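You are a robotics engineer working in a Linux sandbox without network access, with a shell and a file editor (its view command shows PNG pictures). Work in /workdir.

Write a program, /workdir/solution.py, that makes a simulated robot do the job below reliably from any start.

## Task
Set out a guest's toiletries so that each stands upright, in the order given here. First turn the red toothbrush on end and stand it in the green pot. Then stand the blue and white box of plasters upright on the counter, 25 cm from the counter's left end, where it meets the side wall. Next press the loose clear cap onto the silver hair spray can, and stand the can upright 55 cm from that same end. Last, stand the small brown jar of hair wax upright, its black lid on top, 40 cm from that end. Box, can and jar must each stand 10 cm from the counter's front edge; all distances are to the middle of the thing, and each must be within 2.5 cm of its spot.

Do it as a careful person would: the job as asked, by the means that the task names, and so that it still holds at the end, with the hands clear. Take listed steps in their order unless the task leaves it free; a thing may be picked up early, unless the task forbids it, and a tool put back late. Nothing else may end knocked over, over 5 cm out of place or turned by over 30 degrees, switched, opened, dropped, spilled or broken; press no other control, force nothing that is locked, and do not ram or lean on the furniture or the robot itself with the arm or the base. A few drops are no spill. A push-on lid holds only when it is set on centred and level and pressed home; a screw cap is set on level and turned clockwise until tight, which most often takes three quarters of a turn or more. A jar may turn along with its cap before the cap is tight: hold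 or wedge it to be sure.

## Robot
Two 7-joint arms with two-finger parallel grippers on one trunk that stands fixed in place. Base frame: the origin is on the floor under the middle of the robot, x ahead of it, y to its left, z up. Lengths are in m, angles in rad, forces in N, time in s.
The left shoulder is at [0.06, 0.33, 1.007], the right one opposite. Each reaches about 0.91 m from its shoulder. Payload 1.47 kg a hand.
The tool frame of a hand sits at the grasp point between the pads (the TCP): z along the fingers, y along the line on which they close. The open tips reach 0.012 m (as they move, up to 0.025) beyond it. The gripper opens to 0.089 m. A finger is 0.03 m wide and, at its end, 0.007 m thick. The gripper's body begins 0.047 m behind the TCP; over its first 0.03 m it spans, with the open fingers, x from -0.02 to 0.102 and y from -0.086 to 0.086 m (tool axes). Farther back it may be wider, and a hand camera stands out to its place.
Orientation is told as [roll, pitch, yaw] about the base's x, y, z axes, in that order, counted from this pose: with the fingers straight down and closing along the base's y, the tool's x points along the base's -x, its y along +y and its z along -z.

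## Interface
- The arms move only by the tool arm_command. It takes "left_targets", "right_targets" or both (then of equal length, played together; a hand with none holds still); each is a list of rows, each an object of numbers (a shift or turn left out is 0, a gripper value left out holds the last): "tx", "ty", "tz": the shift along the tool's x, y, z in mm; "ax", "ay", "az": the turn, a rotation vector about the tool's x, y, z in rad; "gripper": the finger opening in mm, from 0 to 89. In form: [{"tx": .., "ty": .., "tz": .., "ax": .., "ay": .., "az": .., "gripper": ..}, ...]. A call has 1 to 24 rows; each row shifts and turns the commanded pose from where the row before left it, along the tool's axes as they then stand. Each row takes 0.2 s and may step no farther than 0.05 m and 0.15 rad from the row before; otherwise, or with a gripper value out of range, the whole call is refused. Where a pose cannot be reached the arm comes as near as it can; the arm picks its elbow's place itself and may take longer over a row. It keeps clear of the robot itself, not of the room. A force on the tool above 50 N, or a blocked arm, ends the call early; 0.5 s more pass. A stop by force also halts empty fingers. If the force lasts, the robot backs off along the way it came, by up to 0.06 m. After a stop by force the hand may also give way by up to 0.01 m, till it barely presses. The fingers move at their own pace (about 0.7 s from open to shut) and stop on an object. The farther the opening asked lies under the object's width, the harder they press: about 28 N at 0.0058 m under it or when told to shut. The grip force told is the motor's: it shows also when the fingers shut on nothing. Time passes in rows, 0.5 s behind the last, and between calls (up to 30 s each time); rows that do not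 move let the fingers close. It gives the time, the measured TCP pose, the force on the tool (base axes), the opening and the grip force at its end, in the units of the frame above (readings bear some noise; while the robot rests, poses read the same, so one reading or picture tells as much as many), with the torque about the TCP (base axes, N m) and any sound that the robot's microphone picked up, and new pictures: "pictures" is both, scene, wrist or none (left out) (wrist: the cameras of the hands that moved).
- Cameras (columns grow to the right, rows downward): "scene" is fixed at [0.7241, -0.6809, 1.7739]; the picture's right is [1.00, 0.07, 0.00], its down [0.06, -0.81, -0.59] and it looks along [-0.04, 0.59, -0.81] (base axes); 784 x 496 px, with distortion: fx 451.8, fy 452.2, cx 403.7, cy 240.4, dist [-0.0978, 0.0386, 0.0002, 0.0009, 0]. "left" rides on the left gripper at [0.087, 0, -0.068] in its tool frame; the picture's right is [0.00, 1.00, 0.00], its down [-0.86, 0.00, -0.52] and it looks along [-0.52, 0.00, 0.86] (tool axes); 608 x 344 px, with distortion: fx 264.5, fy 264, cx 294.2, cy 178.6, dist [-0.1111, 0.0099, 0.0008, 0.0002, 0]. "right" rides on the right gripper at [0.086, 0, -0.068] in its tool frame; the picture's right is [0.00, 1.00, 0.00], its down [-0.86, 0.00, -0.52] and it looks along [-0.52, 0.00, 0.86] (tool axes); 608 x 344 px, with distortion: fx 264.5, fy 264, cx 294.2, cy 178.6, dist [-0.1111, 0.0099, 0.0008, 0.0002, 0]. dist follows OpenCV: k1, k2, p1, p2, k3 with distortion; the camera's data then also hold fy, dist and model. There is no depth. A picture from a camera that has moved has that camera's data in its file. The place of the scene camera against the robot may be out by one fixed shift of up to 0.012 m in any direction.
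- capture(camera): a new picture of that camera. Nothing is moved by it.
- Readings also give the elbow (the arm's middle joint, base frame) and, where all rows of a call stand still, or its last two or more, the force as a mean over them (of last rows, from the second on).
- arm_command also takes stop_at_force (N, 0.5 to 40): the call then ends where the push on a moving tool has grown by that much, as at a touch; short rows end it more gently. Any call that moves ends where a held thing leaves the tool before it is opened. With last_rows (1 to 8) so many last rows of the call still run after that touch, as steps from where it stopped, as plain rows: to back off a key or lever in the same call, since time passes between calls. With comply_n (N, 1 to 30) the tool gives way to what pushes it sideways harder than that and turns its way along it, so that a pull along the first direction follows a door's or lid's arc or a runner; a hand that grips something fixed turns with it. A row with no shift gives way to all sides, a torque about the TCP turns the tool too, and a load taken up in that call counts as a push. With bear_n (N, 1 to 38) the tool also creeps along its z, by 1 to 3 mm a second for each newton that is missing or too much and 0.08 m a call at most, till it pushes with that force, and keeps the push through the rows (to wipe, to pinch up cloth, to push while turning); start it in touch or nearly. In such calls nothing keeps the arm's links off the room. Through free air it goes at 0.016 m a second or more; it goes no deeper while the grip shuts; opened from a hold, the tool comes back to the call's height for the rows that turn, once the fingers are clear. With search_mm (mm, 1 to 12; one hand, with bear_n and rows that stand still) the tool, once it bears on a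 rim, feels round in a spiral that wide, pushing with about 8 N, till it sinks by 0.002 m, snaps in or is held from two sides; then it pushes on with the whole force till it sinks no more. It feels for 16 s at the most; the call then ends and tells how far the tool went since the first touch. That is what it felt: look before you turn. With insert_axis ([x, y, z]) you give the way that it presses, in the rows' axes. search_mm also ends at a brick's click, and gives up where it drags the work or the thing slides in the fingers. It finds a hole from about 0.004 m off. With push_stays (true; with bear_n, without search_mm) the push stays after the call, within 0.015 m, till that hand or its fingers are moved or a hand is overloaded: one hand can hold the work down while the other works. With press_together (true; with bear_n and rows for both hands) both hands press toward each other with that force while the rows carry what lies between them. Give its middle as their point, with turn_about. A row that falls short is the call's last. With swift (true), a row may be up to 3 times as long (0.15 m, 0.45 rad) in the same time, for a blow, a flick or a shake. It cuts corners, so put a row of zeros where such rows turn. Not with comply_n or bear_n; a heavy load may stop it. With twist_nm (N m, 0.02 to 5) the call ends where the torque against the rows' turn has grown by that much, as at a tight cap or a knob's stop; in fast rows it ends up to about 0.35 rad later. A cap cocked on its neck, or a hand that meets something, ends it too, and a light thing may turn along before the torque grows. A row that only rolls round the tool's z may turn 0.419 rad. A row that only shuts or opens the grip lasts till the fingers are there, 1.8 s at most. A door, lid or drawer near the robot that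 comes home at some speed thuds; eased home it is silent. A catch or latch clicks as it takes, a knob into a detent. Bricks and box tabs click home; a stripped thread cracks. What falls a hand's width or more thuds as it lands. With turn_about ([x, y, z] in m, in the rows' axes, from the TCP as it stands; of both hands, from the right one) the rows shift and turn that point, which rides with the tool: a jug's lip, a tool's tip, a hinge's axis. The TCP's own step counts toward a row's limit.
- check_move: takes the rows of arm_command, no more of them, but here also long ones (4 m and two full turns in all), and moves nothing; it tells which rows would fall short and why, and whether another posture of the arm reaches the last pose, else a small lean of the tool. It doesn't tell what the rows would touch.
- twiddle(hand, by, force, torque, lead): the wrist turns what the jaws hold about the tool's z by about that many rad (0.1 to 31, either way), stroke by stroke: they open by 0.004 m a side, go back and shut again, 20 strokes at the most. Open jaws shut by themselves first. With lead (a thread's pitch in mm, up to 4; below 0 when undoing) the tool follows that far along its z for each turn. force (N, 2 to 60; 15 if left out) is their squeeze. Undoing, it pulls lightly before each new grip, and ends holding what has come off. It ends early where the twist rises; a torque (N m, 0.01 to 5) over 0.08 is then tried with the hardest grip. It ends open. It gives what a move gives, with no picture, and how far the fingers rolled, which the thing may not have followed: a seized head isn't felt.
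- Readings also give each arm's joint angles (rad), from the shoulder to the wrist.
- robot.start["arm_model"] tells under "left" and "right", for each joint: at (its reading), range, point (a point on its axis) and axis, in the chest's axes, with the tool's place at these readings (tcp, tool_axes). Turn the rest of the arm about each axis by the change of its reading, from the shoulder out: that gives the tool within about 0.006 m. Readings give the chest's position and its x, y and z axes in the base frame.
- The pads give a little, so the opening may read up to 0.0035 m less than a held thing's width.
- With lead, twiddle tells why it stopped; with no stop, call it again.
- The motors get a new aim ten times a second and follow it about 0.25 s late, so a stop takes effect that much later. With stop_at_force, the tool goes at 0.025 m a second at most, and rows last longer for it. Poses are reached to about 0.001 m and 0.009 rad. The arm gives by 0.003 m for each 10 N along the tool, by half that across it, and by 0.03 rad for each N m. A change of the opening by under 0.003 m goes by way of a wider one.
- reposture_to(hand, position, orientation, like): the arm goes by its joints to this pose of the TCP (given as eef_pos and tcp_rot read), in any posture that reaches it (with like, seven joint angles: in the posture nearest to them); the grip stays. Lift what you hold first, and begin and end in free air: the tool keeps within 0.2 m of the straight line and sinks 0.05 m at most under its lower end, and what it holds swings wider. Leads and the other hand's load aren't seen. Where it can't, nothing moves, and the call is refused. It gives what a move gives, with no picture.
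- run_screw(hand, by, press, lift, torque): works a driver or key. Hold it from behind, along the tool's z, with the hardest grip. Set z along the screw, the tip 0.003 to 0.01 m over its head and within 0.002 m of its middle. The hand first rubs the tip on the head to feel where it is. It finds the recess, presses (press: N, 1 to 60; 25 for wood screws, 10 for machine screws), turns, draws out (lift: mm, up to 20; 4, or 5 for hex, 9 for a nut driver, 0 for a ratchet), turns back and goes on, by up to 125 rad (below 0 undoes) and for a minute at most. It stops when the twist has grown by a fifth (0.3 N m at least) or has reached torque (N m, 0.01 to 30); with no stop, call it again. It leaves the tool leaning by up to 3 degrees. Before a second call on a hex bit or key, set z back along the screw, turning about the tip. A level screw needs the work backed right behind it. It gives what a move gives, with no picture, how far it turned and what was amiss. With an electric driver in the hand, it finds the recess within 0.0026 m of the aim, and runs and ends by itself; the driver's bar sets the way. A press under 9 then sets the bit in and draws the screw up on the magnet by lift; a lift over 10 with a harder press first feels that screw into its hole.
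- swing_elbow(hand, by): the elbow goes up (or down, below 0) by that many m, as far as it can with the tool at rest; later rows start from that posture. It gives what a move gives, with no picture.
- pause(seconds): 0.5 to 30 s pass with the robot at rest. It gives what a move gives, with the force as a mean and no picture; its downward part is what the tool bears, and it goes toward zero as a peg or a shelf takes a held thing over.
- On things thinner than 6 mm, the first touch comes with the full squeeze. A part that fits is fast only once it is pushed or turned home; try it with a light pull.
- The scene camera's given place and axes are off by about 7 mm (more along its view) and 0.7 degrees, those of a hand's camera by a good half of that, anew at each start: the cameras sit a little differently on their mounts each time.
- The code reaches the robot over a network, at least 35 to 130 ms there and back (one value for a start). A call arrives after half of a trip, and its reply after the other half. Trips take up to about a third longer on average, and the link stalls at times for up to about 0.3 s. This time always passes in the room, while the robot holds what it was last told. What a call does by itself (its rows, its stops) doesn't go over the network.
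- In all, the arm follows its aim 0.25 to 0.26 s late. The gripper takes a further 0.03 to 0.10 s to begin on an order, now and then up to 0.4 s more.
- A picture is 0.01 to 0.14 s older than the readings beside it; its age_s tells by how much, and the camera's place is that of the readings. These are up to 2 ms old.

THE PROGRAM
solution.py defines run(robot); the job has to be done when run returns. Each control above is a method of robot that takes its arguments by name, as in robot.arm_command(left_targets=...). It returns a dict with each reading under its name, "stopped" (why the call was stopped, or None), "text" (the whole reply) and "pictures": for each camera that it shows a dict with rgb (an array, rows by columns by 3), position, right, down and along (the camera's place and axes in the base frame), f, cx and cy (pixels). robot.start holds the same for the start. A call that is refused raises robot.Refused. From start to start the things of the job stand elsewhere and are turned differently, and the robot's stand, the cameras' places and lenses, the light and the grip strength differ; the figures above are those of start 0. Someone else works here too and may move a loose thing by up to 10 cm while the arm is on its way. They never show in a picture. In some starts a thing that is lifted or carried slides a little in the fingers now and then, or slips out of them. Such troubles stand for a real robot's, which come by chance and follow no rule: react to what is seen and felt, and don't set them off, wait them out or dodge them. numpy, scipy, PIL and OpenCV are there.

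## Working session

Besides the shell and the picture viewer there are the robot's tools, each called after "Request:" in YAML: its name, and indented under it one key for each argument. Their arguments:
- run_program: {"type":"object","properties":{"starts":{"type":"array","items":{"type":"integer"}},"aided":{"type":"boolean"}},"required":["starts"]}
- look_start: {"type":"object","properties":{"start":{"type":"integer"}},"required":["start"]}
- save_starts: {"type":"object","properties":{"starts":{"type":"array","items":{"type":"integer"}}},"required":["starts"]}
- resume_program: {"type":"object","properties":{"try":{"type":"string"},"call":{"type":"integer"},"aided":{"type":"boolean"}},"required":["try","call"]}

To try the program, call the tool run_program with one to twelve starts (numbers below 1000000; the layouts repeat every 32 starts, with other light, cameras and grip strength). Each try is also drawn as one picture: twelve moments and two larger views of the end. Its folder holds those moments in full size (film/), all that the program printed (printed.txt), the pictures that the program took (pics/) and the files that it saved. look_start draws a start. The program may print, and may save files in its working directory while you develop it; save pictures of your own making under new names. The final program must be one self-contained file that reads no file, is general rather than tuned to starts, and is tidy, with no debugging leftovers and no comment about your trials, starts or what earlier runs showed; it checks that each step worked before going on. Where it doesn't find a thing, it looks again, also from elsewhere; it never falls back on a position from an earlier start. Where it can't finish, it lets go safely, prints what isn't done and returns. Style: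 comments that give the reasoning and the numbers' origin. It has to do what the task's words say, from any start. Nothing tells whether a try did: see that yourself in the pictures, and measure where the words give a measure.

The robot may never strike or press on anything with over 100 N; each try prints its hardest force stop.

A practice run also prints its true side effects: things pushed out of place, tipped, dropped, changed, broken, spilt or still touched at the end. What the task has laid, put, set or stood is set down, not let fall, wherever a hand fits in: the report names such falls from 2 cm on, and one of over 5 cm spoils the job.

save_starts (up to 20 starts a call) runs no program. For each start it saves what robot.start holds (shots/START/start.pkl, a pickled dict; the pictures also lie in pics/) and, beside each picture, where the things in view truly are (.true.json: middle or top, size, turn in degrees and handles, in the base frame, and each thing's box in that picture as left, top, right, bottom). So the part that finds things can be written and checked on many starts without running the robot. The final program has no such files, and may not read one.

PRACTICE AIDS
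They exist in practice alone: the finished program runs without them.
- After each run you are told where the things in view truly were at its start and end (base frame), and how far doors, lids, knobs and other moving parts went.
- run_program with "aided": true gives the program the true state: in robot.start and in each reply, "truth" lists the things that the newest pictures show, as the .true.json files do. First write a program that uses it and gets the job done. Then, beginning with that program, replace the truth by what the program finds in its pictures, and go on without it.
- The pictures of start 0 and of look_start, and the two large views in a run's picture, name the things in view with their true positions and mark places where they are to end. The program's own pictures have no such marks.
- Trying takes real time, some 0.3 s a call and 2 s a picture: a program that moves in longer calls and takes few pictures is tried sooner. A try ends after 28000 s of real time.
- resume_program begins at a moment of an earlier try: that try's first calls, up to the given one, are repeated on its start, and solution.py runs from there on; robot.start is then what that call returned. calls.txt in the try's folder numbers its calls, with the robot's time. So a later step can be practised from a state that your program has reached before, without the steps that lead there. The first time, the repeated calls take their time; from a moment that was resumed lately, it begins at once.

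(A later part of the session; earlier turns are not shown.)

```bash
cd /workdir/dev && cat parts/40_view.py parts/41_shapes.py
```

```text
# ---------------------------------------------------------------------------
# Pictures: edges and colours, and each camera's true place on its hand
# ---------------------------------------------------------------------------

CANVAS = (760, 420)     # holds a hand camera's picture once its distortion is taken out
EDGE_FLOOR = 10.0       # an edge counts half where its slope, squared, is so many times the grain's


def blurred(image, sigma):
    return cv2.GaussianBlur(image, (0, 0), sigma)


def edge_field(level, tints):
    """Per pixel, the direction of the edge there as (cos, sin) of twice its normal's angle.
    The length is near 1 on the ridge of any edge well above the grain, faint or strong, so
    the clear cap counts as much as the black lid. Soft shadows are filtered out."""
    # Tints are grainier than the level of brightness and get more blur.
    sharp = np.dstack([blurred(level, 1.0) - blurred(level, 3.5), blurred(tints, 1.6) - blurred(tints, 6.0)])
    gx, gy = cv2.Sobel(sharp, -1, 1, 0), cv2.Sobel(sharp, -1, 0, 1)
    grain = np.median(np.hypot(gx[90:-130:3, 150:-150:3], gy[90:-130:3, 150:-150:3]), axis=(0, 1)) + 1e-4
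    gx, gy = gx / grain, gy / grain
    xx, yy, xy = (blurred(cv2.transform(product_, np.ones((1, 3))), 0.7) for product_ in (gx * gx, gy * gy, gx * gy))
    return np.dstack([xx - yy, 2 * xy]) / (cv2.dilate(xx + yy, np.ones((9, 9))) + EDGE_FLOOR)[..., None]


def sample(image, pixels):
    """Values of an image at pixels (..., 2), interpolated; zero outside."""
    flat = np.clip(pixels, -9, 9999).astype(np.float32).reshape(-1, 2)
    rows = np.zeros((len(flat) // 1024 + 1, 1024, 2), np.float32)     # remap takes only so many columns
    rows.reshape(-1, 2)[:len(flat)] = flat
    values = cv2.remap(image, rows, None, cv2.INTER_LINEAR)
    return values.reshape((-1,) + image.shape[2:])[:len(flat)].reshape(pixels.shape[:-1] + image.shape[2:])


def edge_support(field, begin, end):
    """How well the field's edges run along short pieces of line given in pixels (1 at best)."""
    dx, dy = np.moveaxis(end - begin, -1, 0)
    values = sample(field, (begin + end) / 2)
    return (values[..., 0] * (dy * dy - dx * dx) - values[..., 1] * 2 * dx * dy) / (dx * dx + dy * dy + 1e-9)


def climb(score, start, steps, rounds):
    """Maximise a score of many parameter sets at once, by a pattern search that halves its steps."""
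    pattern = np.array(list(product((0, -1, 1), repeat=len(steps)))) * steps
    best = np.array(start, float)
    for _ in range(rounds):
        for _ in range(6):
            choice = np.argmax(score(best + pattern))
            best = best + pattern[choice]
            if choice == 0:
                break
        pattern = pattern / 2
    return best


class View:
    """A hand camera's picture, undistorted, with the camera's place and the hand's."""

    def __init__(self, picture, tool, gap, mount=None):
        self.tool, self.gap, self.focal = tool, gap, float(picture["f"])
        self.position, self.axes = picture["position"], np.array([picture[k] for k in ("right", "down", "along")]).T
        if mount is not None:
            self.position, self.axes = self.remounted(mount)
        lens = np.array([[picture["f"], 0, picture["cx"]], [0, picture["fy"], picture["cy"]], [0, 0, 1]])
        ideal = np.array([[self.focal, 0, CANVAS[0] / 2], [0, self.focal, CANVAS[1] / 2], [0, 0, 1]])
        u, v = cv2.initUndistortRectifyMap(lens, np.array(picture["dist"]), None, ideal, CANVAS, cv2.CV_32FC1)
        height, width = picture["rgb"].shape[:2]
        inside = (u > 2) & (u < width - 3) & (v > 2) & (v < height - 3)
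        rgb = cv2.remap(picture["rgb"].astype(np.float32), u, v, cv2.INTER_CUBIC, borderMode=cv2.BORDER_REFLECT)
        # The counter is the largest pale surface in view: its colour is taken as grey of level 1.
        pixels = rgb[inside][::7]
        pale = pixels[pixels.sum(1) > np.percentile(pixels.sum(1), 45)]
        self.rgb = np.maximum(rgb, 0) / np.median(pale, axis=0)
        red, green, blue = np.moveaxis(self.rgb, -1, 0)
        self.level = (red + green + blue) / 3
        tints = np.dstack([red - green, (red + green) / 2 - blue])
        self.edges = edge_field(self.level, tints) * inside[..., None]
        level = blurred(self.level, 1.0)[..., None]
        self.colours = np.dstack([level, blurred(tints, 1.0) / (level + 0.05)])
        self.shown = inside.astype(np.float32)
        for side in (-1, 1):
            # Each finger hides a block, and its knuckle a wider one behind it.
            for thickness, front, back in ((0.010, 0.001, 0.045), (0.024, 0.042, 0.060)):
                corners = lattice((-0.016, 0.016), side * (gap / 2 + np.array([0, thickness])),
                                  tip_reach(gap) - np.array([front, back]))
                hull = cv2.convexHull(self.project(tool[0] + corners @ tool[1].T).astype(np.int32))
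                cv2.fillConvexPoly(self.shown, hull, 0)
        self.shown = cv2.erode(self.shown, np.ones((5, 5)))
        self.made = {}

    def hide(self, centres, radii):
        """Leave out what these balls cover."""
        depths = (centres - self.position) @ self.axes[:, 2]
        for pixel, radius, depth in zip(self.project(centres), radii, depths):
            if depth > 0.05:
                cv2.circle(self.shown, tuple(pixel.astype(int).tolist()), int(radius / depth * self.focal), 0, -1)

    def field(self, blur):
        if blur not in self.made:
            self.made[blur] = blurred(self.edges, blur)
        return self.made[blur]

    def colour(self, name):
        """Per pixel: whether it shows the colour, and whether it shows the room at all."""
        if name not in self.made:
            hits = np.any([cv2.inRange(self.colours, *span) for span in COLOURS[name]], axis=0).astype(np.float32)
            if name == "blue":
                hits = cv2.dilate(hits, np.ones((7, 7)))     # much of the blue is thin print
            self.made[name] = np.dstack([hits * self.shown, self.shown])
        return self.made[name]

    def remounted(self, mounts):
        """The camera's position and axes for mounts (..., 4): its place in the tool frame and
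        a turn about the line of sight to the TCP."""
        position, axes = self.tool
        spin = Rotation.from_rotvec(mounts[..., 3:] * unit(position - self.position)).as_matrix()
        return position + mounts[..., :3] @ axes.T, spin @ self.axes

    def pixels(self, local):
        """Pixels of points (..., 3) in the camera's frame; those behind it land outside the picture."""
        return local[..., :2] / np.maximum(local[..., 2:], 1e-4) * self.focal + np.float32(CANVAS) / 2

    def project(self, points):
        return self.pixels((points - self.position) @ self.axes)


def calibrated(view):
    """The camera's mount, from the outline of the open fingers against a pale ground.
    The given place is off by some 4 mm, which is too much for setting on the cap."""
    inner, pieces = view.gap / 2, []
    # The outline's straight edges in the tool frame, measured in the hand cameras' pictures:
    # the finger's back in two steps, its end, the pad's end and the pad's far edge.
    for begin, end in (((0.016, inner + 0.0070, 0.010), (0.016, inner + 0.0070, -0.005)),
                       ((0.016, inner + 0.0081, -0.010), (0.016, inner + 0.0081, -0.026)),
                       ((0.016, inner + 0.002, 0.0091), (0.016, inner + 0.006, 0.0091)),
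                       ((0.013, inner, 0.0097), (-0.010, inner, 0.0097)),
                       ((-0.0135, inner, 0.008), (-0.0135, inner, -0.015))):
        for side in (-1, 1):
            pieces.append(np.linspace(begin, end, 9) * [1, side, 1])
    points = view.tool[0] + np.concatenate(pieces) @ view.tool[1].T
    # Only edges with a black side count.
    field = view.edges * (cv2.erode(view.level, np.ones((7, 7))) < 0.3)[..., None]

    def score(mounts, field):
        positions, axes = view.remounted(mounts)
        pixels = view.pixels((points - positions[:, None]) @ axes).reshape(len(mounts), len(pieces), -1, 2)
        return edge_support(field, pixels[:, :, :-1], pixels[:, :, 1:]).mean((1, 2))

    given = (view.position - view.tool[0]) @ view.tool[1]
    mounts = lattice(*(x + np.arange(-0.0135, 0.014, 0.0015) for x in given), [0.0])
    mount = mounts[np.argmax(score(mounts, blurred(field, 2.0)))]
    field = blurred(field, 1.0)
    mount = climb(lambda mounts: score(mounts, field), mount, [0.001, 0.001, 0.001, 0.008], 5)
    return mount, score(mount[None], field)[0]
# ---------------------------------------------------------------------------
# Finding things: their outlines and colours are tried at many places in the pictures
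# ---------------------------------------------------------------------------

GRID = 0.009        # spacing of the places tried: about five pixels from a hand's height
SWING = 0.22        # spacing of the turns tried


def outline(name, profile, sides=20, clear=False):
    """The edges of a thing that is round (or, with 4 sides, the box), from its profile of
    (height over its foot, radius). Each row holds an edge piece's two ends, the normals of
    the two faces that meet there, and whether it shows when none, one or both face the camera."""
    angles = (np.arange(sides) + 0.5) * 2 * np.pi / sides
    section = np.c_[np.cos(angles), np.sin(angles)]
    if sides == 4:
        section = np.sign(section) * HALF[name][:2]
    rings = np.array([np.c_[section * radius, np.full(sides, z - HALF[name][2])] for z, radius in profile])
    ahead = np.roll(rings, -1, 1)
    normals = unit(np.cross(ahead[1:] - rings[:-1], rings[1:] - ahead[:-1]))
    middles = (rings[1:] + rings[:-1] + ahead[1:] + ahead[:-1]) / 4
    rows = []
    for i, k in product(range(len(profile) - 1), range(sides)):
        joins = [(rings[i + 1, k], (i, k - 1))] + ([(ahead[i, k], (i - 1, k))] if i else [])
        for end, other in joins:
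            bend = normals[i, k] @ normals[other]
            bulges = normals[i, k] @ (middles[other] - middles[i, k]) < -1e-9
            sharp = bend < 0.8
            shows = (sharp and clear, bulges, sharp)
            ends = np.linspace(rings[i, k], end, int(np.linalg.norm(end - rings[i, k]) / 0.013) + 2)
            if any(shows):
                rows += [(a, b, normals[i, k], normals[other], shows) for a, b in zip(ends[:-1], ends[1:])]
    return np.array(rows, np.float32)


# The profiles were measured in the hand cameras' pictures. The can's dome ends in a collar and the button.
OUTLINES = {
    "pot": outline("pot", [(0, 0), (0, 0.036), (0.0995, 0.039), (0.0995, 0.035), (0.09, 0.035)]),
    "box": outline("box", [(0, 0), (0, 0.97), (0.1045, 0.97), (0.1045, 0)], sides=4),
    "jar": outline("jar", [(0, 0), (0.001, 0.026), (0.056, 0.026), (0.056, 0.0278), (0.0715, 0.0278), (0.0715, 0)]),
    "cap": outline("cap", [(0, 0), (0, 0.0256), (0.0593, 0.025), (0.0593, 0)], clear=True),
    "can": outline("can", [(0, 0), (0, 0.023), (0.165, 0.023), (0.175, 0.020), (0.184, 0.0135), (0.189, 0.0135),
                           (0.189, 0.0076), (0.2035, 0.0076), (0.2035, 0)]),
    "capped": outline("capped", [(0, 0), (0, 0.023), (0.151, 0.023), (0.151, 0.0256), (0.2103, 0.025), (0.2103, 0)]),
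    # Of the brush only the head's half, as that tells which way round it lies.
    "brush": outline("brush", [(0.075, 0.0067), (0.115, 0.0036), (0.148, 0.003), (0.16, 0.006), (0.188, 0.006)], sides=12),
}

# Colours as ranges of level, redness and yellowness, with the counter as (1, 0, 0).
COLOURS = {
    "red": [((0.1, 0.40, 0.1), (1.2, 2.0, 1.0))],
    # The pot's inside is too dark to look green.
    "green": [((0.05, -0.25, -0.07), (1.2, -0.045, 0.08)), ((0.04, -0.25, 0.03), (0.28, 0.03, 0.2))],
    "blue": [((0.2, -0.8, -1.5), (1.4, 0.0, -0.13))],
    "black": [((0.05, -0.02, -0.03), (0.6, 0.12, 0.10))],
    "silver": [((0.35, -0.045, -0.05), (1.15, 0.025, 0.05))],
    "white": [((0.7, -0.05, -0.07), (3.0, 0.03, 0.09))],
    "clear": [((0.4, -0.025, 0.025), (1.7, 0.035, 0.11))],
}


def patch(name, colour, share, heights, radius):
    """Points within a thing, spread over some heights, of which a share should show in a colour."""
    along = np.interp(np.linspace(0, len(heights) - 1, 12), range(len(heights)), heights) - HALF[name][2]
    around = np.arange(12) * 2.4       # the golden angle spreads them evenly
    points = np.c_[np.cos(around), np.sin(around), along] * [radius, min(radius, 0.6 * HALF[name][1]), 1]
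    return colour, share, points.astype(np.float32)


# The box has a blue field at the foot of its front and blue print on its top.
PATCHES = {
    "pot": [patch("pot", "green", 0.7, (0.01, 0.09), 0.028)],
    "box": [patch("box", "blue", 0.2, (0.005, 0.03, 0.104, 0.104), 0.022), patch("box", "white", 0.2, (0.02, 0.1), 0.03)],
    "jar": [patch("jar", "black", 0.8, (0.062, 0.07), 0.02)],
    "cap": [patch("cap", "clear", 0.75, (0.01, 0.055), 0.018)],
    "can": [patch("can", "silver", 0.7, (0.02, 0.16), 0.014), patch("can", "white", 0.5, (0.196, 0.203), 0.004)],
    "capped": [patch("capped", "silver", 0.6, (0.01, 0.11), 0.014), patch("capped", "clear", 0.25, (0.17, 0.21), 0.02)],
    "brush": [patch("brush", "red", 0.95, (0.03, 0.091), 0.001), patch("brush", "white", 0.5, (0.1, 0.14), 0.001)],
}


def in_camera(view, centres, axes):
    return ((centres - view.position) @ view.axes).astype(np.float32), (view.axes.T @ axes).astype(np.float32)


def visible_edges(view, edges, centres, axes):
    """For a thing at many places: the place of each edge piece that shows, and its ends in pixels."""
    centres, axes = in_camera(view, centres, axes)
    eye = -(centres[:, None] @ axes)[:, 0]
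    facing = sum((eye @ edges[:, k].T > (edges[:, 0] * edges[:, k]).sum(1)).astype(np.int8) for k in (2, 3))
    place, piece = np.nonzero(edges[np.arange(len(edges)), 4, facing])
    ends = view.pixels(edges[piece, :2] @ transposed(axes[place]) + centres[place, None])
    return place, ends[:, 0], ends[:, 1]


def edge_score(views, name, centres, axes, blur):
    """The share of the outline that the pictures bear out, and the share of it in view."""
    support, seen, whole = np.zeros((3, len(centres)))
    for view in views:
        place, begin, end = visible_edges(view, OUTLINES[name], centres, axes)
        # Pieces seen end on have no direction and count less.
        weight = np.minimum(np.hypot(*(end - begin).T) / 5, 1)
        shown = weight * sample(view.shown, (begin + end) / 2)
        support += np.bincount(place, shown * edge_support(view.field(blur), begin, end), len(centres))
        seen += np.bincount(place, shown, len(centres))
        whole += np.bincount(place, weight, len(centres)) / len(views)
    # A scrap of outline proves little, so what is out of view counts half against it.
    return support / (np.maximum(seen, (seen + whole) / 2) + 1e-6), seen / (whole + 1e-6)


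def colour_score(views, name, centres, axes):
    """1 where all of a thing's patches show their colours, down to 0. Its first patch has to be
    in view; any other that is not gives a half."""
    score = np.ones(len(centres))
    local = [in_camera(view, centres, axes) for view in views]
    for k, (colour, share, points) in enumerate(PATCHES[name]):
        hits, seen = sum(sample(view.colour(colour), view.pixels(points @ transposed(turned) + shifted[:, None])).sum(1)
                         for view, (shifted, turned) in zip(views, local)).T
        score *= np.minimum((hits / share + 0.5) / (seen + 1) if k else (hits / share + 0.2) / np.maximum(seen, 4), 1)
    return score


def search(views, name, placed, trials, steps):
    """The best fit of a thing and its score. placed turns parameters into centres and axes;
    the trials are parameters on a lattice with the given steps."""
    def edges(trials, blur):
        return edge_score(views, name, *placed(trials), blur)[0]

    def colours(trials):
        return np.concatenate([colour_score(views, name, *placed(trials[k:k + 20000]))
                               for k in range(0, len(trials), 20000)])

    def fine(trials):
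        return edges(trials, 0.6) * colours(trials)

    # Colour is cheap and thins the field; blurred edges thin it further.
    colour = colours(trials)
    kept = np.argsort(-colour)[:int(np.clip((colour > 0.6 * colour.max()).sum(), 50, 6000))]
    trials = trials[kept[np.argsort(-edges(trials[kept], 3.0) * colour[kept])[:60]]]
    trials = (trials[:, None] + lattice(*np.outer(steps, [-1 / 3, 0, 1 / 3]))).reshape(-1, len(steps))
    rough = edges(trials, 1.5) * colours(trials)
    fits = []
    for _ in range(3):
        start = trials[np.argmax(rough)]
        rough[np.all(np.abs(trials - start) <= steps, axis=1)] = -1
        fit = climb(fine, start, np.divide(steps, 8), 3)[None]
        fits.append((fine(fit)[0], fit))
    score, fit = max(fits, key=lambda entry: entry[0])
    centres, axes = placed(fit)
    return Thing(name, centres[0], axes[0]), score


def fit_on_counter(views, thing, places, swing=np.pi):
    """Fit a thing, resting as it does, at one of the places and turned by up to swing either way."""
    def placed(trials):
        centres = np.c_[trials[:, :2], np.full(len(trials), thing.centre[2])]
        return centres, turn(2, trials[:, 2:].sum(1)) @ thing.axes

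    if abs(thing.up[2]) > 0.9:
        if thing.name != "box":
            return search(views, thing.name, placed, places, [GRID, GRID])
        swing = min(swing, np.pi / 2)     # half a turn leaves its outline as it was
    yaws = np.arange(-round(swing / SWING), round(swing / SWING) + 1) * SWING
    trials = np.c_[np.repeat(places, len(yaws), 0), np.tile(yaws, len(places))]
    return search(views, thing.name, placed, trials, [GRID, GRID, SWING])


def fit_in_hand(views, held, tool):
    """Fit a held thing, which can only slide along the pads and turn about the closing line.
    Returns it in the tool frame, with its score and the score it gets if it has not slid."""
    def placed(trials):
        spin = turn(1, trials[:, 2])
        centres = apply(spin, held.centre) + trials[:, [0, 0, 1]] * [1, 0, 1]
        return tool[0] + centres @ tool[1].T, tool[1] @ spin @ held.axes

    slides = np.arange(-4, 5) * 0.006
    thing, score = search(views, held.name, placed, lattice(slides, slides, np.arange(-6, 7) * 0.1), [0.006, 0.006, 0.1])
    unmoved = placed(lattice(*np.outer([0.0006, 0.0006, 0.01], [-1, 0, 1])))
    before = edge_score(views, held.name, *unmoved, 0.6)[0] * colour_score(views, held.name, *unmoved)
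    return thing.seen_from(*tool), score, before.max()


def fit_in_pot(views, pot):
    """Fit the brush in the pot, by where its foot stands and where it passes the rim."""
    def placed(trials):
        up = unit(np.c_[trials[:, 2:] - trials[:, :2], np.full(len(trials), 2 * HALF["pot"][2] - POT_FLOOR)])
        across = unit(np.cross(up, [1.0, 0, 0]))
        feet = np.c_[pot.centre[:2] + trials[:, :2], np.full(len(trials), COUNTER_Z + POT_FLOOR)]
        return feet + HALF["brush"][2] * up, np.stack([across, np.cross(up, across), up], -1)

    trials = lattice(*[np.arange(-2, 3) * 0.013] * 2, *[np.arange(-5, 6) * 0.0065] * 2)
    inside = np.maximum(np.hypot(*trials[:, :2].T), np.hypot(*trials[:, 2:].T)) < 0.034
    brush, score = search(views, "brush", placed, trials[inside], [0.013, 0.013, 0.0065, 0.0065])
    return brush, 2 * score     # the pot hides half of it


def exposure(view, thing, others):
    """The share of a thing that is in the picture and not behind others."""
    points = thing.balls()[:, :3]
    rays = points.T[..., None] + (view.position - points).T[..., None] * np.linspace(0.04, 1, 25)
    free = np.ones(len(points), bool)
    for other in others:
        free &= other.distance(rays).min(-1) > 0
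    return np.mean(free * sample(view.shown, view.project(points)))


def find_counter(views):
    """The front edge and the foot of the side wall are the lines at the counter's height that
    all the pictures agree on, the one across the robot's front and the other square to it."""
    def support(starts, directions, lengths, blur):
        points = starts[:, None] + directions[:, None] * lengths[:, None]
        points = np.dstack([points, np.full(points.shape[:2], COUNTER_Z)])
        total, seen = 0, 0
        for view in views:
            pixels = view.project(points)
            shown = sample(view.shown, (pixels[:, 1:] + pixels[:, :-1]) / 2)
            total += (shown * edge_support(view.field(blur), pixels[:, :-1], pixels[:, 1:])).sum(1)
            seen += shown.sum(1)
        return total / (seen + len(lengths))

    def front(trials, blur=1.0):
        return support(trials[:, :1] * [1, 0], turn(2, trials[:, 1])[:, :2, 1], np.linspace(-0.3, 0.4, 60), blur)

    trials = lattice(np.arange(0.2, 0.6, 0.003), np.arange(-0.15, 0.151, 0.01))
    ahead, yaw = climb(front, trials[np.argmax(front(trials, 2.0))], [0.001, 0.004], 3)
    inward, leftward = turn(2, yaw)[:2, :2].T
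    corners = [ahead, 0] + np.arange(0.25, 0.8, 0.001)[:, None] * leftward
    # The foremost 0.27 m of the top are bare of the sink, the cloth and other straight things.
    wall = support(corners, inward[None], np.linspace(0.01, 0.27, 30), 1.5)
    # The joints of the wall's tiles run the same way, but the front edge does not end at them.
    before, beyond = (support(corners, leftward[None], np.linspace(0, reach, 20), 1.5) for reach in (-0.15, 0.15))
    wall *= np.clip((before - beyond) / 0.12, 0, 1)
    return Counter(corners[np.argmax(wall)], yaw), min(front(np.array([[ahead, yaw]]))[0], wall.max())
```

```bash
cd /workdir/dev && cat parts/50_world.py; cat spy.py; cat lg.sh; cat build.sh; cat ed.py; cat lv.py
```

```text
# ---------------------------------------------------------------------------
# What is where: kept up to date from the hands' cameras
# ---------------------------------------------------------------------------

# Scores of a fit. A thing in plain view gets 0.25 to 0.5; a false fit seldom gets over 0.2.
SURE, LIKELY, GONE = 0.27, 0.19, 0.10
MOVED_BY = 0.12     # someone may move a thing by 10 cm


class Trouble(Exception):
    """Something did not go as planned; the step is begun anew from what is seen now."""


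class Stuck(Exception):
    """The job cannot be finished."""


def aimed(eyes, target):
    """Poses that put a hand's camera at each of the eyes and aim it at the target. The camera
    rides at [0.087, 0, -0.068] in the tool frame and looks back past the fingers by 0.54 rad."""
    x, y, z = (eyes - target).T
    poses = np.c_[eyes, np.arctan2(y, x), 0.54 - np.arctan2(np.hypot(x, y), z), 0 * z]
    poses[:, :3] -= apply(tool_axes(poses), [0.087, 0, -0.068])
    return poses


class World:
    def __init__(self, robot):
        self.robot = robot
        readings = dict(robot.start)
        self.hands = [Hand(robot, side, readings) for side in ("left", "right")]
        self.counter = None
        self.things = {}        # all that rests on the counter, and the brush in the pot
        self.range = {}         # from how far each was measured
        self.missing = set()    # not where they were last seen
        self.fell = {}          # where things left the fingers, as long as they may lie any way up

    @property
    def potted(self):
        return "brush" in self.things and "brush" not in self.missing and self.things["brush"].up[2] > 0.5

    def other(self, hand):
        return self.hands[1 - self.hands.index(hand)]

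    def scene(self, hand, without=(), near=()):
        things = [thing for name, thing in self.things.items() if name not in without]
        return Scene(self.counter, things, self.other(hand), near)

    def view(self, hand, picture=None):
        picture = picture or self.robot.capture(camera=hand.side)["pictures"][hand.side]
        if hand.mount is None and hand.gap > OPEN - 0.002:
            mount, score = calibrated(View(picture, hand.measured(), hand.gap))
            hand.mount = mount if score > 0.3 else None     # the whole outline gets about 0.5
        view = View(picture, hand.measured(), hand.gap, hand.mount)
        view.hide(*self.other(hand).balls())
        return view

    def travel(self, hand, goals, cost):
        """Take an empty hand to one of the goals. False if it has no way to any."""
        ways = plan_travel(self.scene(hand), hand, goals, cost, hand.gap)
        return bool(ways) and hand.move(ways[0][2][1:]) is None

    def overhead(self, hand, y, from_edge=0.14):
        """Bring a hand's camera straight over the counter, about there, 0.45 m up."""
        shifts = lattice([0, -0.05, -0.1], [0, -0.06, 0.06], [0, 0.05], [0, -0.4, 0.4], [0], [0])
        goals = shifts + [self.counter.corner[0] + from_edge - 0.04, y, COUNTER_Z + 0.345, 0, 0.5, 0]
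        return self.travel(hand, goals, np.abs(shifts) @ [20, 20, 20, 2, 0, 0])

    def stand_by(self, hand):
        """Take a hand out of the other's way, to where it watches the other's half of the counter."""
        left = hand.side == "left"
        eyes = lattice([0.32, 0.26, 0.2], [0.38, 0.32] if left else [-0.52, -0.58], [1.23, 1.29])
        goals = aimed(eyes, np.r_[self.counter.place(0.13, 0.8 if left else 0.42), COUNTER_Z])
        if np.linalg.norm(goals[:, :3] - hand.pose[:3], axis=1).min() > 0.01:
            self.travel(hand, goals, 5 * np.linalg.norm(eyes - eyes[0], axis=1))

    def watch(self, hand, name):
        """Bring a free hand's camera to where it sees a thing past the other arm and the other things."""
        target = self.things[name].centre
        bearing, height, distance = lattice(HEADINGS, (0.5, 0.7, 0.9, 1.1), (0.45, 0.55, 0.38)).T
        rays = distance[:, None] * (turn(2, bearing) @ turn(1, -height))[:, :, 0]
        points = target + rays[:, None] * np.linspace(0.2, 1, 15)[:, None]
        centres, radii = self.other(hand).balls()
        room = (np.linalg.norm(points[..., None, :] - centres, axis=-1) - radii).min((1, 2))
        for thing in self.things.values():
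            if thing.name != name:
                room = np.minimum(room, thing.distance(points.T).min(0))
        self.travel(hand, aimed(target + rays, target), 20 * np.abs(distance - 0.47) + 200 * np.clip(0.05 - room, 0, None))

    def free_places(self, name, places):
        """Those of the places that are on the counter and not within another thing."""
        from_edge, from_wall = self.counter.measure(places.T)
        free = (from_edge > 0) & (from_wall > 0.01)
        for other in self.things.values():
            if other.name not in (name, "brush") and other.name not in self.missing:
                free &= other.distance(np.c_[places, np.full(len(places), COUNTER_Z + 0.02)].T) > 0.003
        return places[free]

    def note(self, thing, distance):
        """Take over a measured place, unless a closer look has told the same more exactly."""
        name, old = thing.name, self.things.get(thing.name)
        self.missing.discard(name)
        moved = old is None or np.linalg.norm(thing.centre - old.centre) > 0.004 + 0.015 * distance
        if moved or distance < 1.1 * self.range.get(name, np.inf):
            self.things[name], self.range[name] = thing, distance
            if name == "pot" and self.potted:
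                self.things["brush"] = self.things["brush"].moved(thing.centre - old.centre, np.eye(3))

    def shows(self, view, name):
        """The share of a thing that the view should show. The can shows through the clear cap."""
        thing = self.things[name]
        loads = [hand.held.moved(*hand.measured()) for hand in self.hands if hand.held]
        others = [other for other in [*self.things.values(), *loads]
                  if other.name != name and (name, other.name) != ("can", "cap")]
        return exposure(view, thing, others) * (np.linalg.norm(thing.centre - view.position) < 0.7)

    def track(self, view, expected=None):
        """Check each thing that the view should show, and the expected one if it shows part of it.
        Returns the names of those that are borne out."""
        seen = set()
        for name, thing in list(self.things.items()):
            shown = self.shows(view, name)
            if name == "brush" and thing.up[2] > 0.5 or shown < (0.3 if name == expected else 0.75):
                continue
            distance = np.linalg.norm(thing.centre - view.position)
            fit, score = fit_on_counter([view], thing, thing.centre[None, :2], 0)
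            if score < SURE or name == expected:
                reach = np.arange(-round(MOVED_BY / GRID), round(MOVED_BY / GRID) + 1) * GRID
                places = self.free_places(name, thing.centre[:2] + lattice(reach, reach))
                rival, better = fit_on_counter([view], thing, places)
                if better > max(LIKELY + 0.03, score + 0.07):
                    fit, score = rival, better
            if score > LIKELY:
                self.note(fit, distance)
                seen.add(name)
            elif score < GONE and shown > 0.75 and 0.2 < distance < 0.5:
                self.missing.add(name)
        return seen

    def look(self, hand, expected=None):
        """Look with both cameras and return the views, the working hand's first. If neither
        bears out the expected thing, the other hand goes where it has a better view."""
        other = self.other(hand)
        own, second = self.view(hand), self.view(other)
        seen = self.track(second) | self.track(own, expected)
        if expected and expected not in seen:
            self.watch(other, expected)
            second = self.view(other)
            if expected not in self.track(second, expected):
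                self.missing.add(expected)
        return own, second

    def search_counter(self, views, name):
        """The best fit of a thing anywhere on the counter's front part, in the ways it may rest."""
        lying = resting(name, turn(1, np.pi / 2))
        ways = [(lying if name == "brush" else resting(name, np.eye(3)), 1.0)]
        places = self.counter.place(*lattice(np.arange(0, 0.42, GRID), np.arange(0.01, 1.2, GRID)).T)
        if name in self.fell and name != "brush":
            # The outlines of these are much alike, so the likelier ones get the benefit of a doubt.
            ways += [(lying, 0.9)]
            ways += [(resting(name, turn(0, np.pi / 2)), 0.9)] if name == "box" else []
            ways += [(resting(name, turn(1, np.pi)), 0.75)] if name == "jar" else []
        fits = [(*fit_on_counter(views, thing, self.free_places(name, places)), weight) for thing, weight in ways]
        if name == "brush" and name in self.fell and "pot" in self.things:
            fits.append((*fit_in_pot(views, self.things["pot"]), 1.0))
        return max(fits, key=lambda fit: fit[1] * fit[2])[:2]

    def find(self, views, names):
        """Search the views for these things. Returns whether none is missing any more."""
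        for name in names:
            thing, score = self.search_counter(views, name)
            self.missing.add(name)
            if score > LIKELY:
                self.range.pop(name, None)
                self.note(thing, min(np.linalg.norm(thing.centre - view.position) for view in views))
        return not self.missing

    def find_missing(self):
        """Look from one place after another, nearest first, until nothing is missing."""
        if not self.missing:
            return
        known = [self.things[name].centre[1] for name in self.missing if name in self.things]
        middle = np.mean(known) if known else 0.0
        views = []
        for aside, from_edge in ((0.1, 0.14), (-0.1, 0.14), (0, 0.26), (0, 0.04), (0.3, 0.2), (-0.3, 0.2)):
            y = min(middle + aside, self.counter.corner[1] - 0.2)
            hand = self.hands[0 if y > -0.12 else 1]
            if abs(self.other(hand).pose[Y] - y) < 0.35:
                self.stand_by(self.other(hand))
            if self.overhead(hand, y, from_edge):
                views.append(self.view(hand))
                if len(views) > 1 and self.find(views[-2:], sorted(self.missing)):
                    return
        raise Stuck("cannot find the " + " and the ".join(sorted(self.missing)))

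    def survey(self):
        """Find the counter and the things, from where the hands start and from three more places."""
        views = [self.view(hand, self.robot.start["pictures"][hand.side]) for hand in self.hands]
        self.counter, _ = find_counter(views)
        left, right = self.hands
        for hand, y in ((right, -0.34), (left, 0.04), (left, 0.26)):
            if self.overhead(hand, y):
                views.append(self.view(hand))
        self.counter, score = find_counter(views)
        if score < GONE:
            raise Stuck("cannot find the counter's front edge and the side wall")
        self.find(views, ["pot", "jar", "box", "can", "cap", "brush"])


# ======================= dev wrapper =======================
import time, pickle, os, sys, traceback
NAMES={'brush':'toothbrush','pot':'toothbrush pot','box':'box of plasters','can':'hair spray can','cap':'hair spray cap','jar':'hair wax tin'}
LOG=None; SPY=None
def log(*a):
    print(f'[{SPY.n:3d} {SPY.state["t"]:6.1f}]',*a,file=LOG,flush=True)
class Spy:
    def __init__(s,robot):
        s._r=robot; s.start=robot.start; s.Refused=robot.Refused; s.T={}; s.log=[]; s.state=dict(robot.start); s.note=''; s.n=0; s.job=None; s.events=[]
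    def _take(s,rep):
        s.state.update({k:v for k,v in rep.items() if k not in('pictures','truth','arm_model')})
        for t in rep.get('truth') or []:
            if 'centre' not in t and t['name']=='toothbrush pot': t=dict(t,centre=[t['top'][0],t['top'][1],0.866])
            o=s.T.get(t['name'])
            if o and 'centre' in t and t['name'] in NAMES.values() and np.linalg.norm(np.subtract(o['centre'],t['centre']))>0.004:
                d=[np.linalg.norm(np.subtract(s.state[h+'_eef_pos'],t['centre'])) for h in('left','right')]
                if min(d)>0.16: log(f"  !! {t['name']} moved {o['centre']} -> {t['centre']} tilt {t.get('tilt')} yaw {o.get('yaw')}->{t.get('yaw')} hands {np.round(d,2)}")
            s.T[t['name']]=t
        for c,p in (rep.get('pictures') or {}).items():
            if c=='scene': continue
            p=dict(p); p['png']=cv2.imencode('.png',p.pop('rgb'))[1]
            e=dict(cam=c,pic=p,state=dict(s.state),truth=dict(s.T),fresh=[t['name'] for t in rep.get('truth') or []],note=s.note,n=s.n)
            if s.job:
                w=s.job.world; pk=lambda t:t and (t.name,t.centre.copy(),t.axes.copy())
                e.update(things=[pk(t) for t in w.things.values()],held={h.side:pk(h.held) for h in w.hands},mounts={h.side:h.mount for h in w.hands},counter=w.counter and (w.counter.corner,w.counter.yaw),balls={h.side:h.balls() for h in w.hands})
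            s.log.append(e)
        if rep.get('stopped') and 'as much as was asked' not in rep['stopped']: log('  !! stop:',rep['stopped'])
        for l in rep['text'].splitlines():
            if l.startswith('heard'): log('  ',l)
    def __getattr__(s,n):
        f=getattr(s._r,n)
        def g(**k):
            rep=f(**k); s.n+=1; s._take(rep); return rep
        return g
def mm(v): return np.round(np.asarray(v)*1000,1).tolist()
def r2(v): return np.round(np.asarray(v,float),2).tolist()
def err(th):
    t=SPY.T.get(NAMES.get('can' if th.name=='capped' else th.name))
    if not t: return ''
    return f"err {mm(th.centre-t['centre'])} tilt {t.get('tilt')} yaw {t.get('yaw')}"
def desc(th): return f"{th.name} {mm(th.centre)} up {r2(th.up)} x {r2(th.axes[:,0])} {err(th)}"
def wrap_fn(owner,name,after=None,before=None):
    f=owner[name] if isinstance(owner,dict) else getattr(owner,name)
    def g(*a,**k):
        if before: before(*a,**k)
        t0=time.process_time(); r=f(*a,**k)
        if after: after(r,time.process_time()-t0,*a,**k)
        return r
    if isinstance(owner,dict): owner[name]=g
    else: setattr(owner,name,g)
G=globals()
wrap_fn(G,'fit_on_counter',lambda r,t,v,th,pl,*a:log(f'      fit n={len(pl)} v={len(v)} d={np.linalg.norm(v[-1].position-r[0].centre):.2f} s={r[1]:.2f}',desc(r[0])))
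wrap_fn(G,'fit_in_pot',lambda r,t,v,pot:log(f'      inpot s={r[1]:.2f}',desc(r[0])))
wrap_fn(G,'fit_in_hand',lambda r,t,v,held,tool:log(f'    inhand s={r[1]:.2f} before={r[2]:.2f} shift {mm(r[0].centre-held.centre)} turn {np.arcsin(np.cross(held.up,r[0].up)[1]):.3f} | old {err(held.moved(*tool))} | new {err(r[0].moved(*tool))}'))
wrap_fn(G,'calibrated',lambda r,t,v:log('   calib',mm(r[0]),round(r[1],2)))
wrap_fn(G,'find_counter',lambda r,t,v:log('   counter',mm(r[0].corner),round(r[0].yaw,4),round(r[1],2),'true',SPY.T.get('short counter') and mm(np.add(SPY.T['short counter']['top'][:2],[-.385,.31]))))
wrap_fn(World,'view',None,lambda w,h,*a:log('    view',h.side,len(SPY.log),r2(h.pose)))
wrap_fn(World,'find_missing',None,lambda w:(log('!! find missing',w.missing),SPY.events.append('missing '+','.join(w.missing))))
wrap_fn(World,'travel',lambda r,t,w,h,*a:r or log('!! no travel',h.side))
wrap_fn(Job,'plan_pick',lambda r,t,j,h,n,g:log('plan_pick',h.side,n,r[0] and r2(r[0].pose),f'{t:.1f}s'))
wrap_fn(Job,'close_on',lambda r,t,j,h,*a:log('  holding',h.held.name,round(h.gap,4),err(h.held.moved(*h.measured()))))
wrap_fn(Job,'carry',lambda r,t,j,h,*a:log('  carried to',r2(r),round(h.gap,4),f'{t:.1f}s'))
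wrap_fn(Job,'let_go',lambda r,t,j,h,*a:log('  let go',desc(r)))
wrap_fn(Hand,'feel',lambda r,t,h,p,f,*a:log('   feel',f,r,'short of aim',mm(h.measured()[0]-p[:3]),'F',h.read('force').tolist(),'gap',round(h.gap,4)))
wrap_fn(Hand,'mean_force',lambda r,t,h,*a:log('   mean force',r.tolist()))
_ti=Trouble.__init__
def _t(self,m): log('!! TROUBLE',m); _ti(self,m)
Trouble.__init__=_t
_ji=Job.__init__
def _j(self,r): _ji(self,r); SPY.job=self
Job.__init__=_j
_run=run
def run(robot):
    global LOG,SPY
    LOG=open('log.txt','w'); SPY=Spy(robot); SPY._take(robot.start)
    if os.path.exists('/workdir/dev/hook.py'): exec(open('/workdir/dev/hook.py').read(),G)
    try: _run(SPY)
    except Exception: traceback.print_exc(file=LOG); print(traceback.format_exc()[-600:])
    finally:
        if SPY.events: print(SPY.events)
        if SPY.job and SPY.job.world.counter:
            for t in SPY.job.things.values(): log('END',desc(t))
        pickle.dump(SPY.log,open('log.pkl','wb')); LOG.close()
#!/bin/bash
# lg.sh run from to : log without routine fits
awk -v a=${2:-0} -v b=${3:-9999} '{n=substr($0,2,3)+0; if(n>=a && n<=b) print}' /workdir/runs/$1/log.txt | grep -v "${4:-fit n=1 v=1\|  view }" | sed 's/up \[0.0, 0.0, 1.0\] x \[1.0, 0.0, 0.0\] //; s/ \+/ /g' | cut -c1-210
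#!/bin/bash
# usage: build.sh [dev]
cd /workdir/dev
python - "$@" <<'PY'
import glob,sys
src='\n\n\n'.join(open(f).read().strip('\n') for f in sorted(glob.glob('parts/[1-6]*.py')))+'\n'
if len(sys.argv)>1: src+=open('spy.py').read()
compile(src,'solution.py','exec'); open('/workdir/solution.py','w').write(src); print(len(src.splitlines()),'lines')
PY
def sub(f,a,b,n=1):
    f=F(f); s=open(f).read(); assert s.count(a)>=1,(f,a); open(f,'w').write(s.replace(a,b,n))
def cut(f,a,b,new):
    f=F(f); s=open(f).read(); i=s.index(a); j=s.index(b,i) if b else len(s); open(f,'w').write(s[:i]+new+s[j:])
def F(f):
    import glob
    return glob.glob(f'/workdir/dev/parts/{f}_*.py')[0] if isinstance(f,int) else f
# helpers to view logged pictures of new-style runs
import sys,pickle,numpy as np,cv2
sys.path.insert(0,'/workdir/dev')
from vis import *
_L={}
def log(run):
    if run not in _L: _L[run]=pickle.load(open(glob.glob(f'/workdir/runs/{run}/log.pkl')[0],'rb'))
    return _L[run]
def V(run,i):
    L=log(run); e=L[i]; c=e['cam']; p=dict(e['pic']); p['rgb']=cv2.imdecode(p['png'],1)
    m=(e.get('mounts') or L[-1]['mounts'])[c]
    v=S.View(p,tool(e['state'],c),e['state'][c+'_finger_gap'],m)
    if 'balls' in e: v.hide(*e['balls']['left' if c=='right' else 'right'])
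    v.e=e; v.things={t[0]:S.Thing(*t) for t in e.get('things',[])}
    v.held={s:S.Thing(*t).moved(*tool(e['state'],s)) for s,t in e.get('held',{}).items() if t}
    return v
def sheet(ims,cols,out):
    h,w=ims[0].shape[:2]; ims=[cv2.resize(i,(w,h)) for i in ims]
    while len(ims)%cols: ims.append(np.zeros_like(ims[0]))
    cv2.imwrite(out,np.vstack([np.hstack(ims[k:k+cols]) for k in range(0,len(ims),cols)]))
if __name__=='__main__':
    ims=[]
    for a in sys.argv[1:]:
        run,idx=a.split(':')
        for i in map(int,idx.split(',')):
            v=V(run,i); im=show(v); im[v.shown<.5]=im[v.shown<.5]*.8+[40,0,0]
            for t in v.things.values(): draw(v,t,im,col=(0,200,0))
            for t in v.held.values(): draw(v,t,im,col=(0,255,255))
            cv2.putText(im,f'{run[-9:]} {i} {v.e["cam"]}',(10,20),0,.6,(0,255,255),2); ims.append(im)
    sheet(ims,2,'/tmp/v.png')
```

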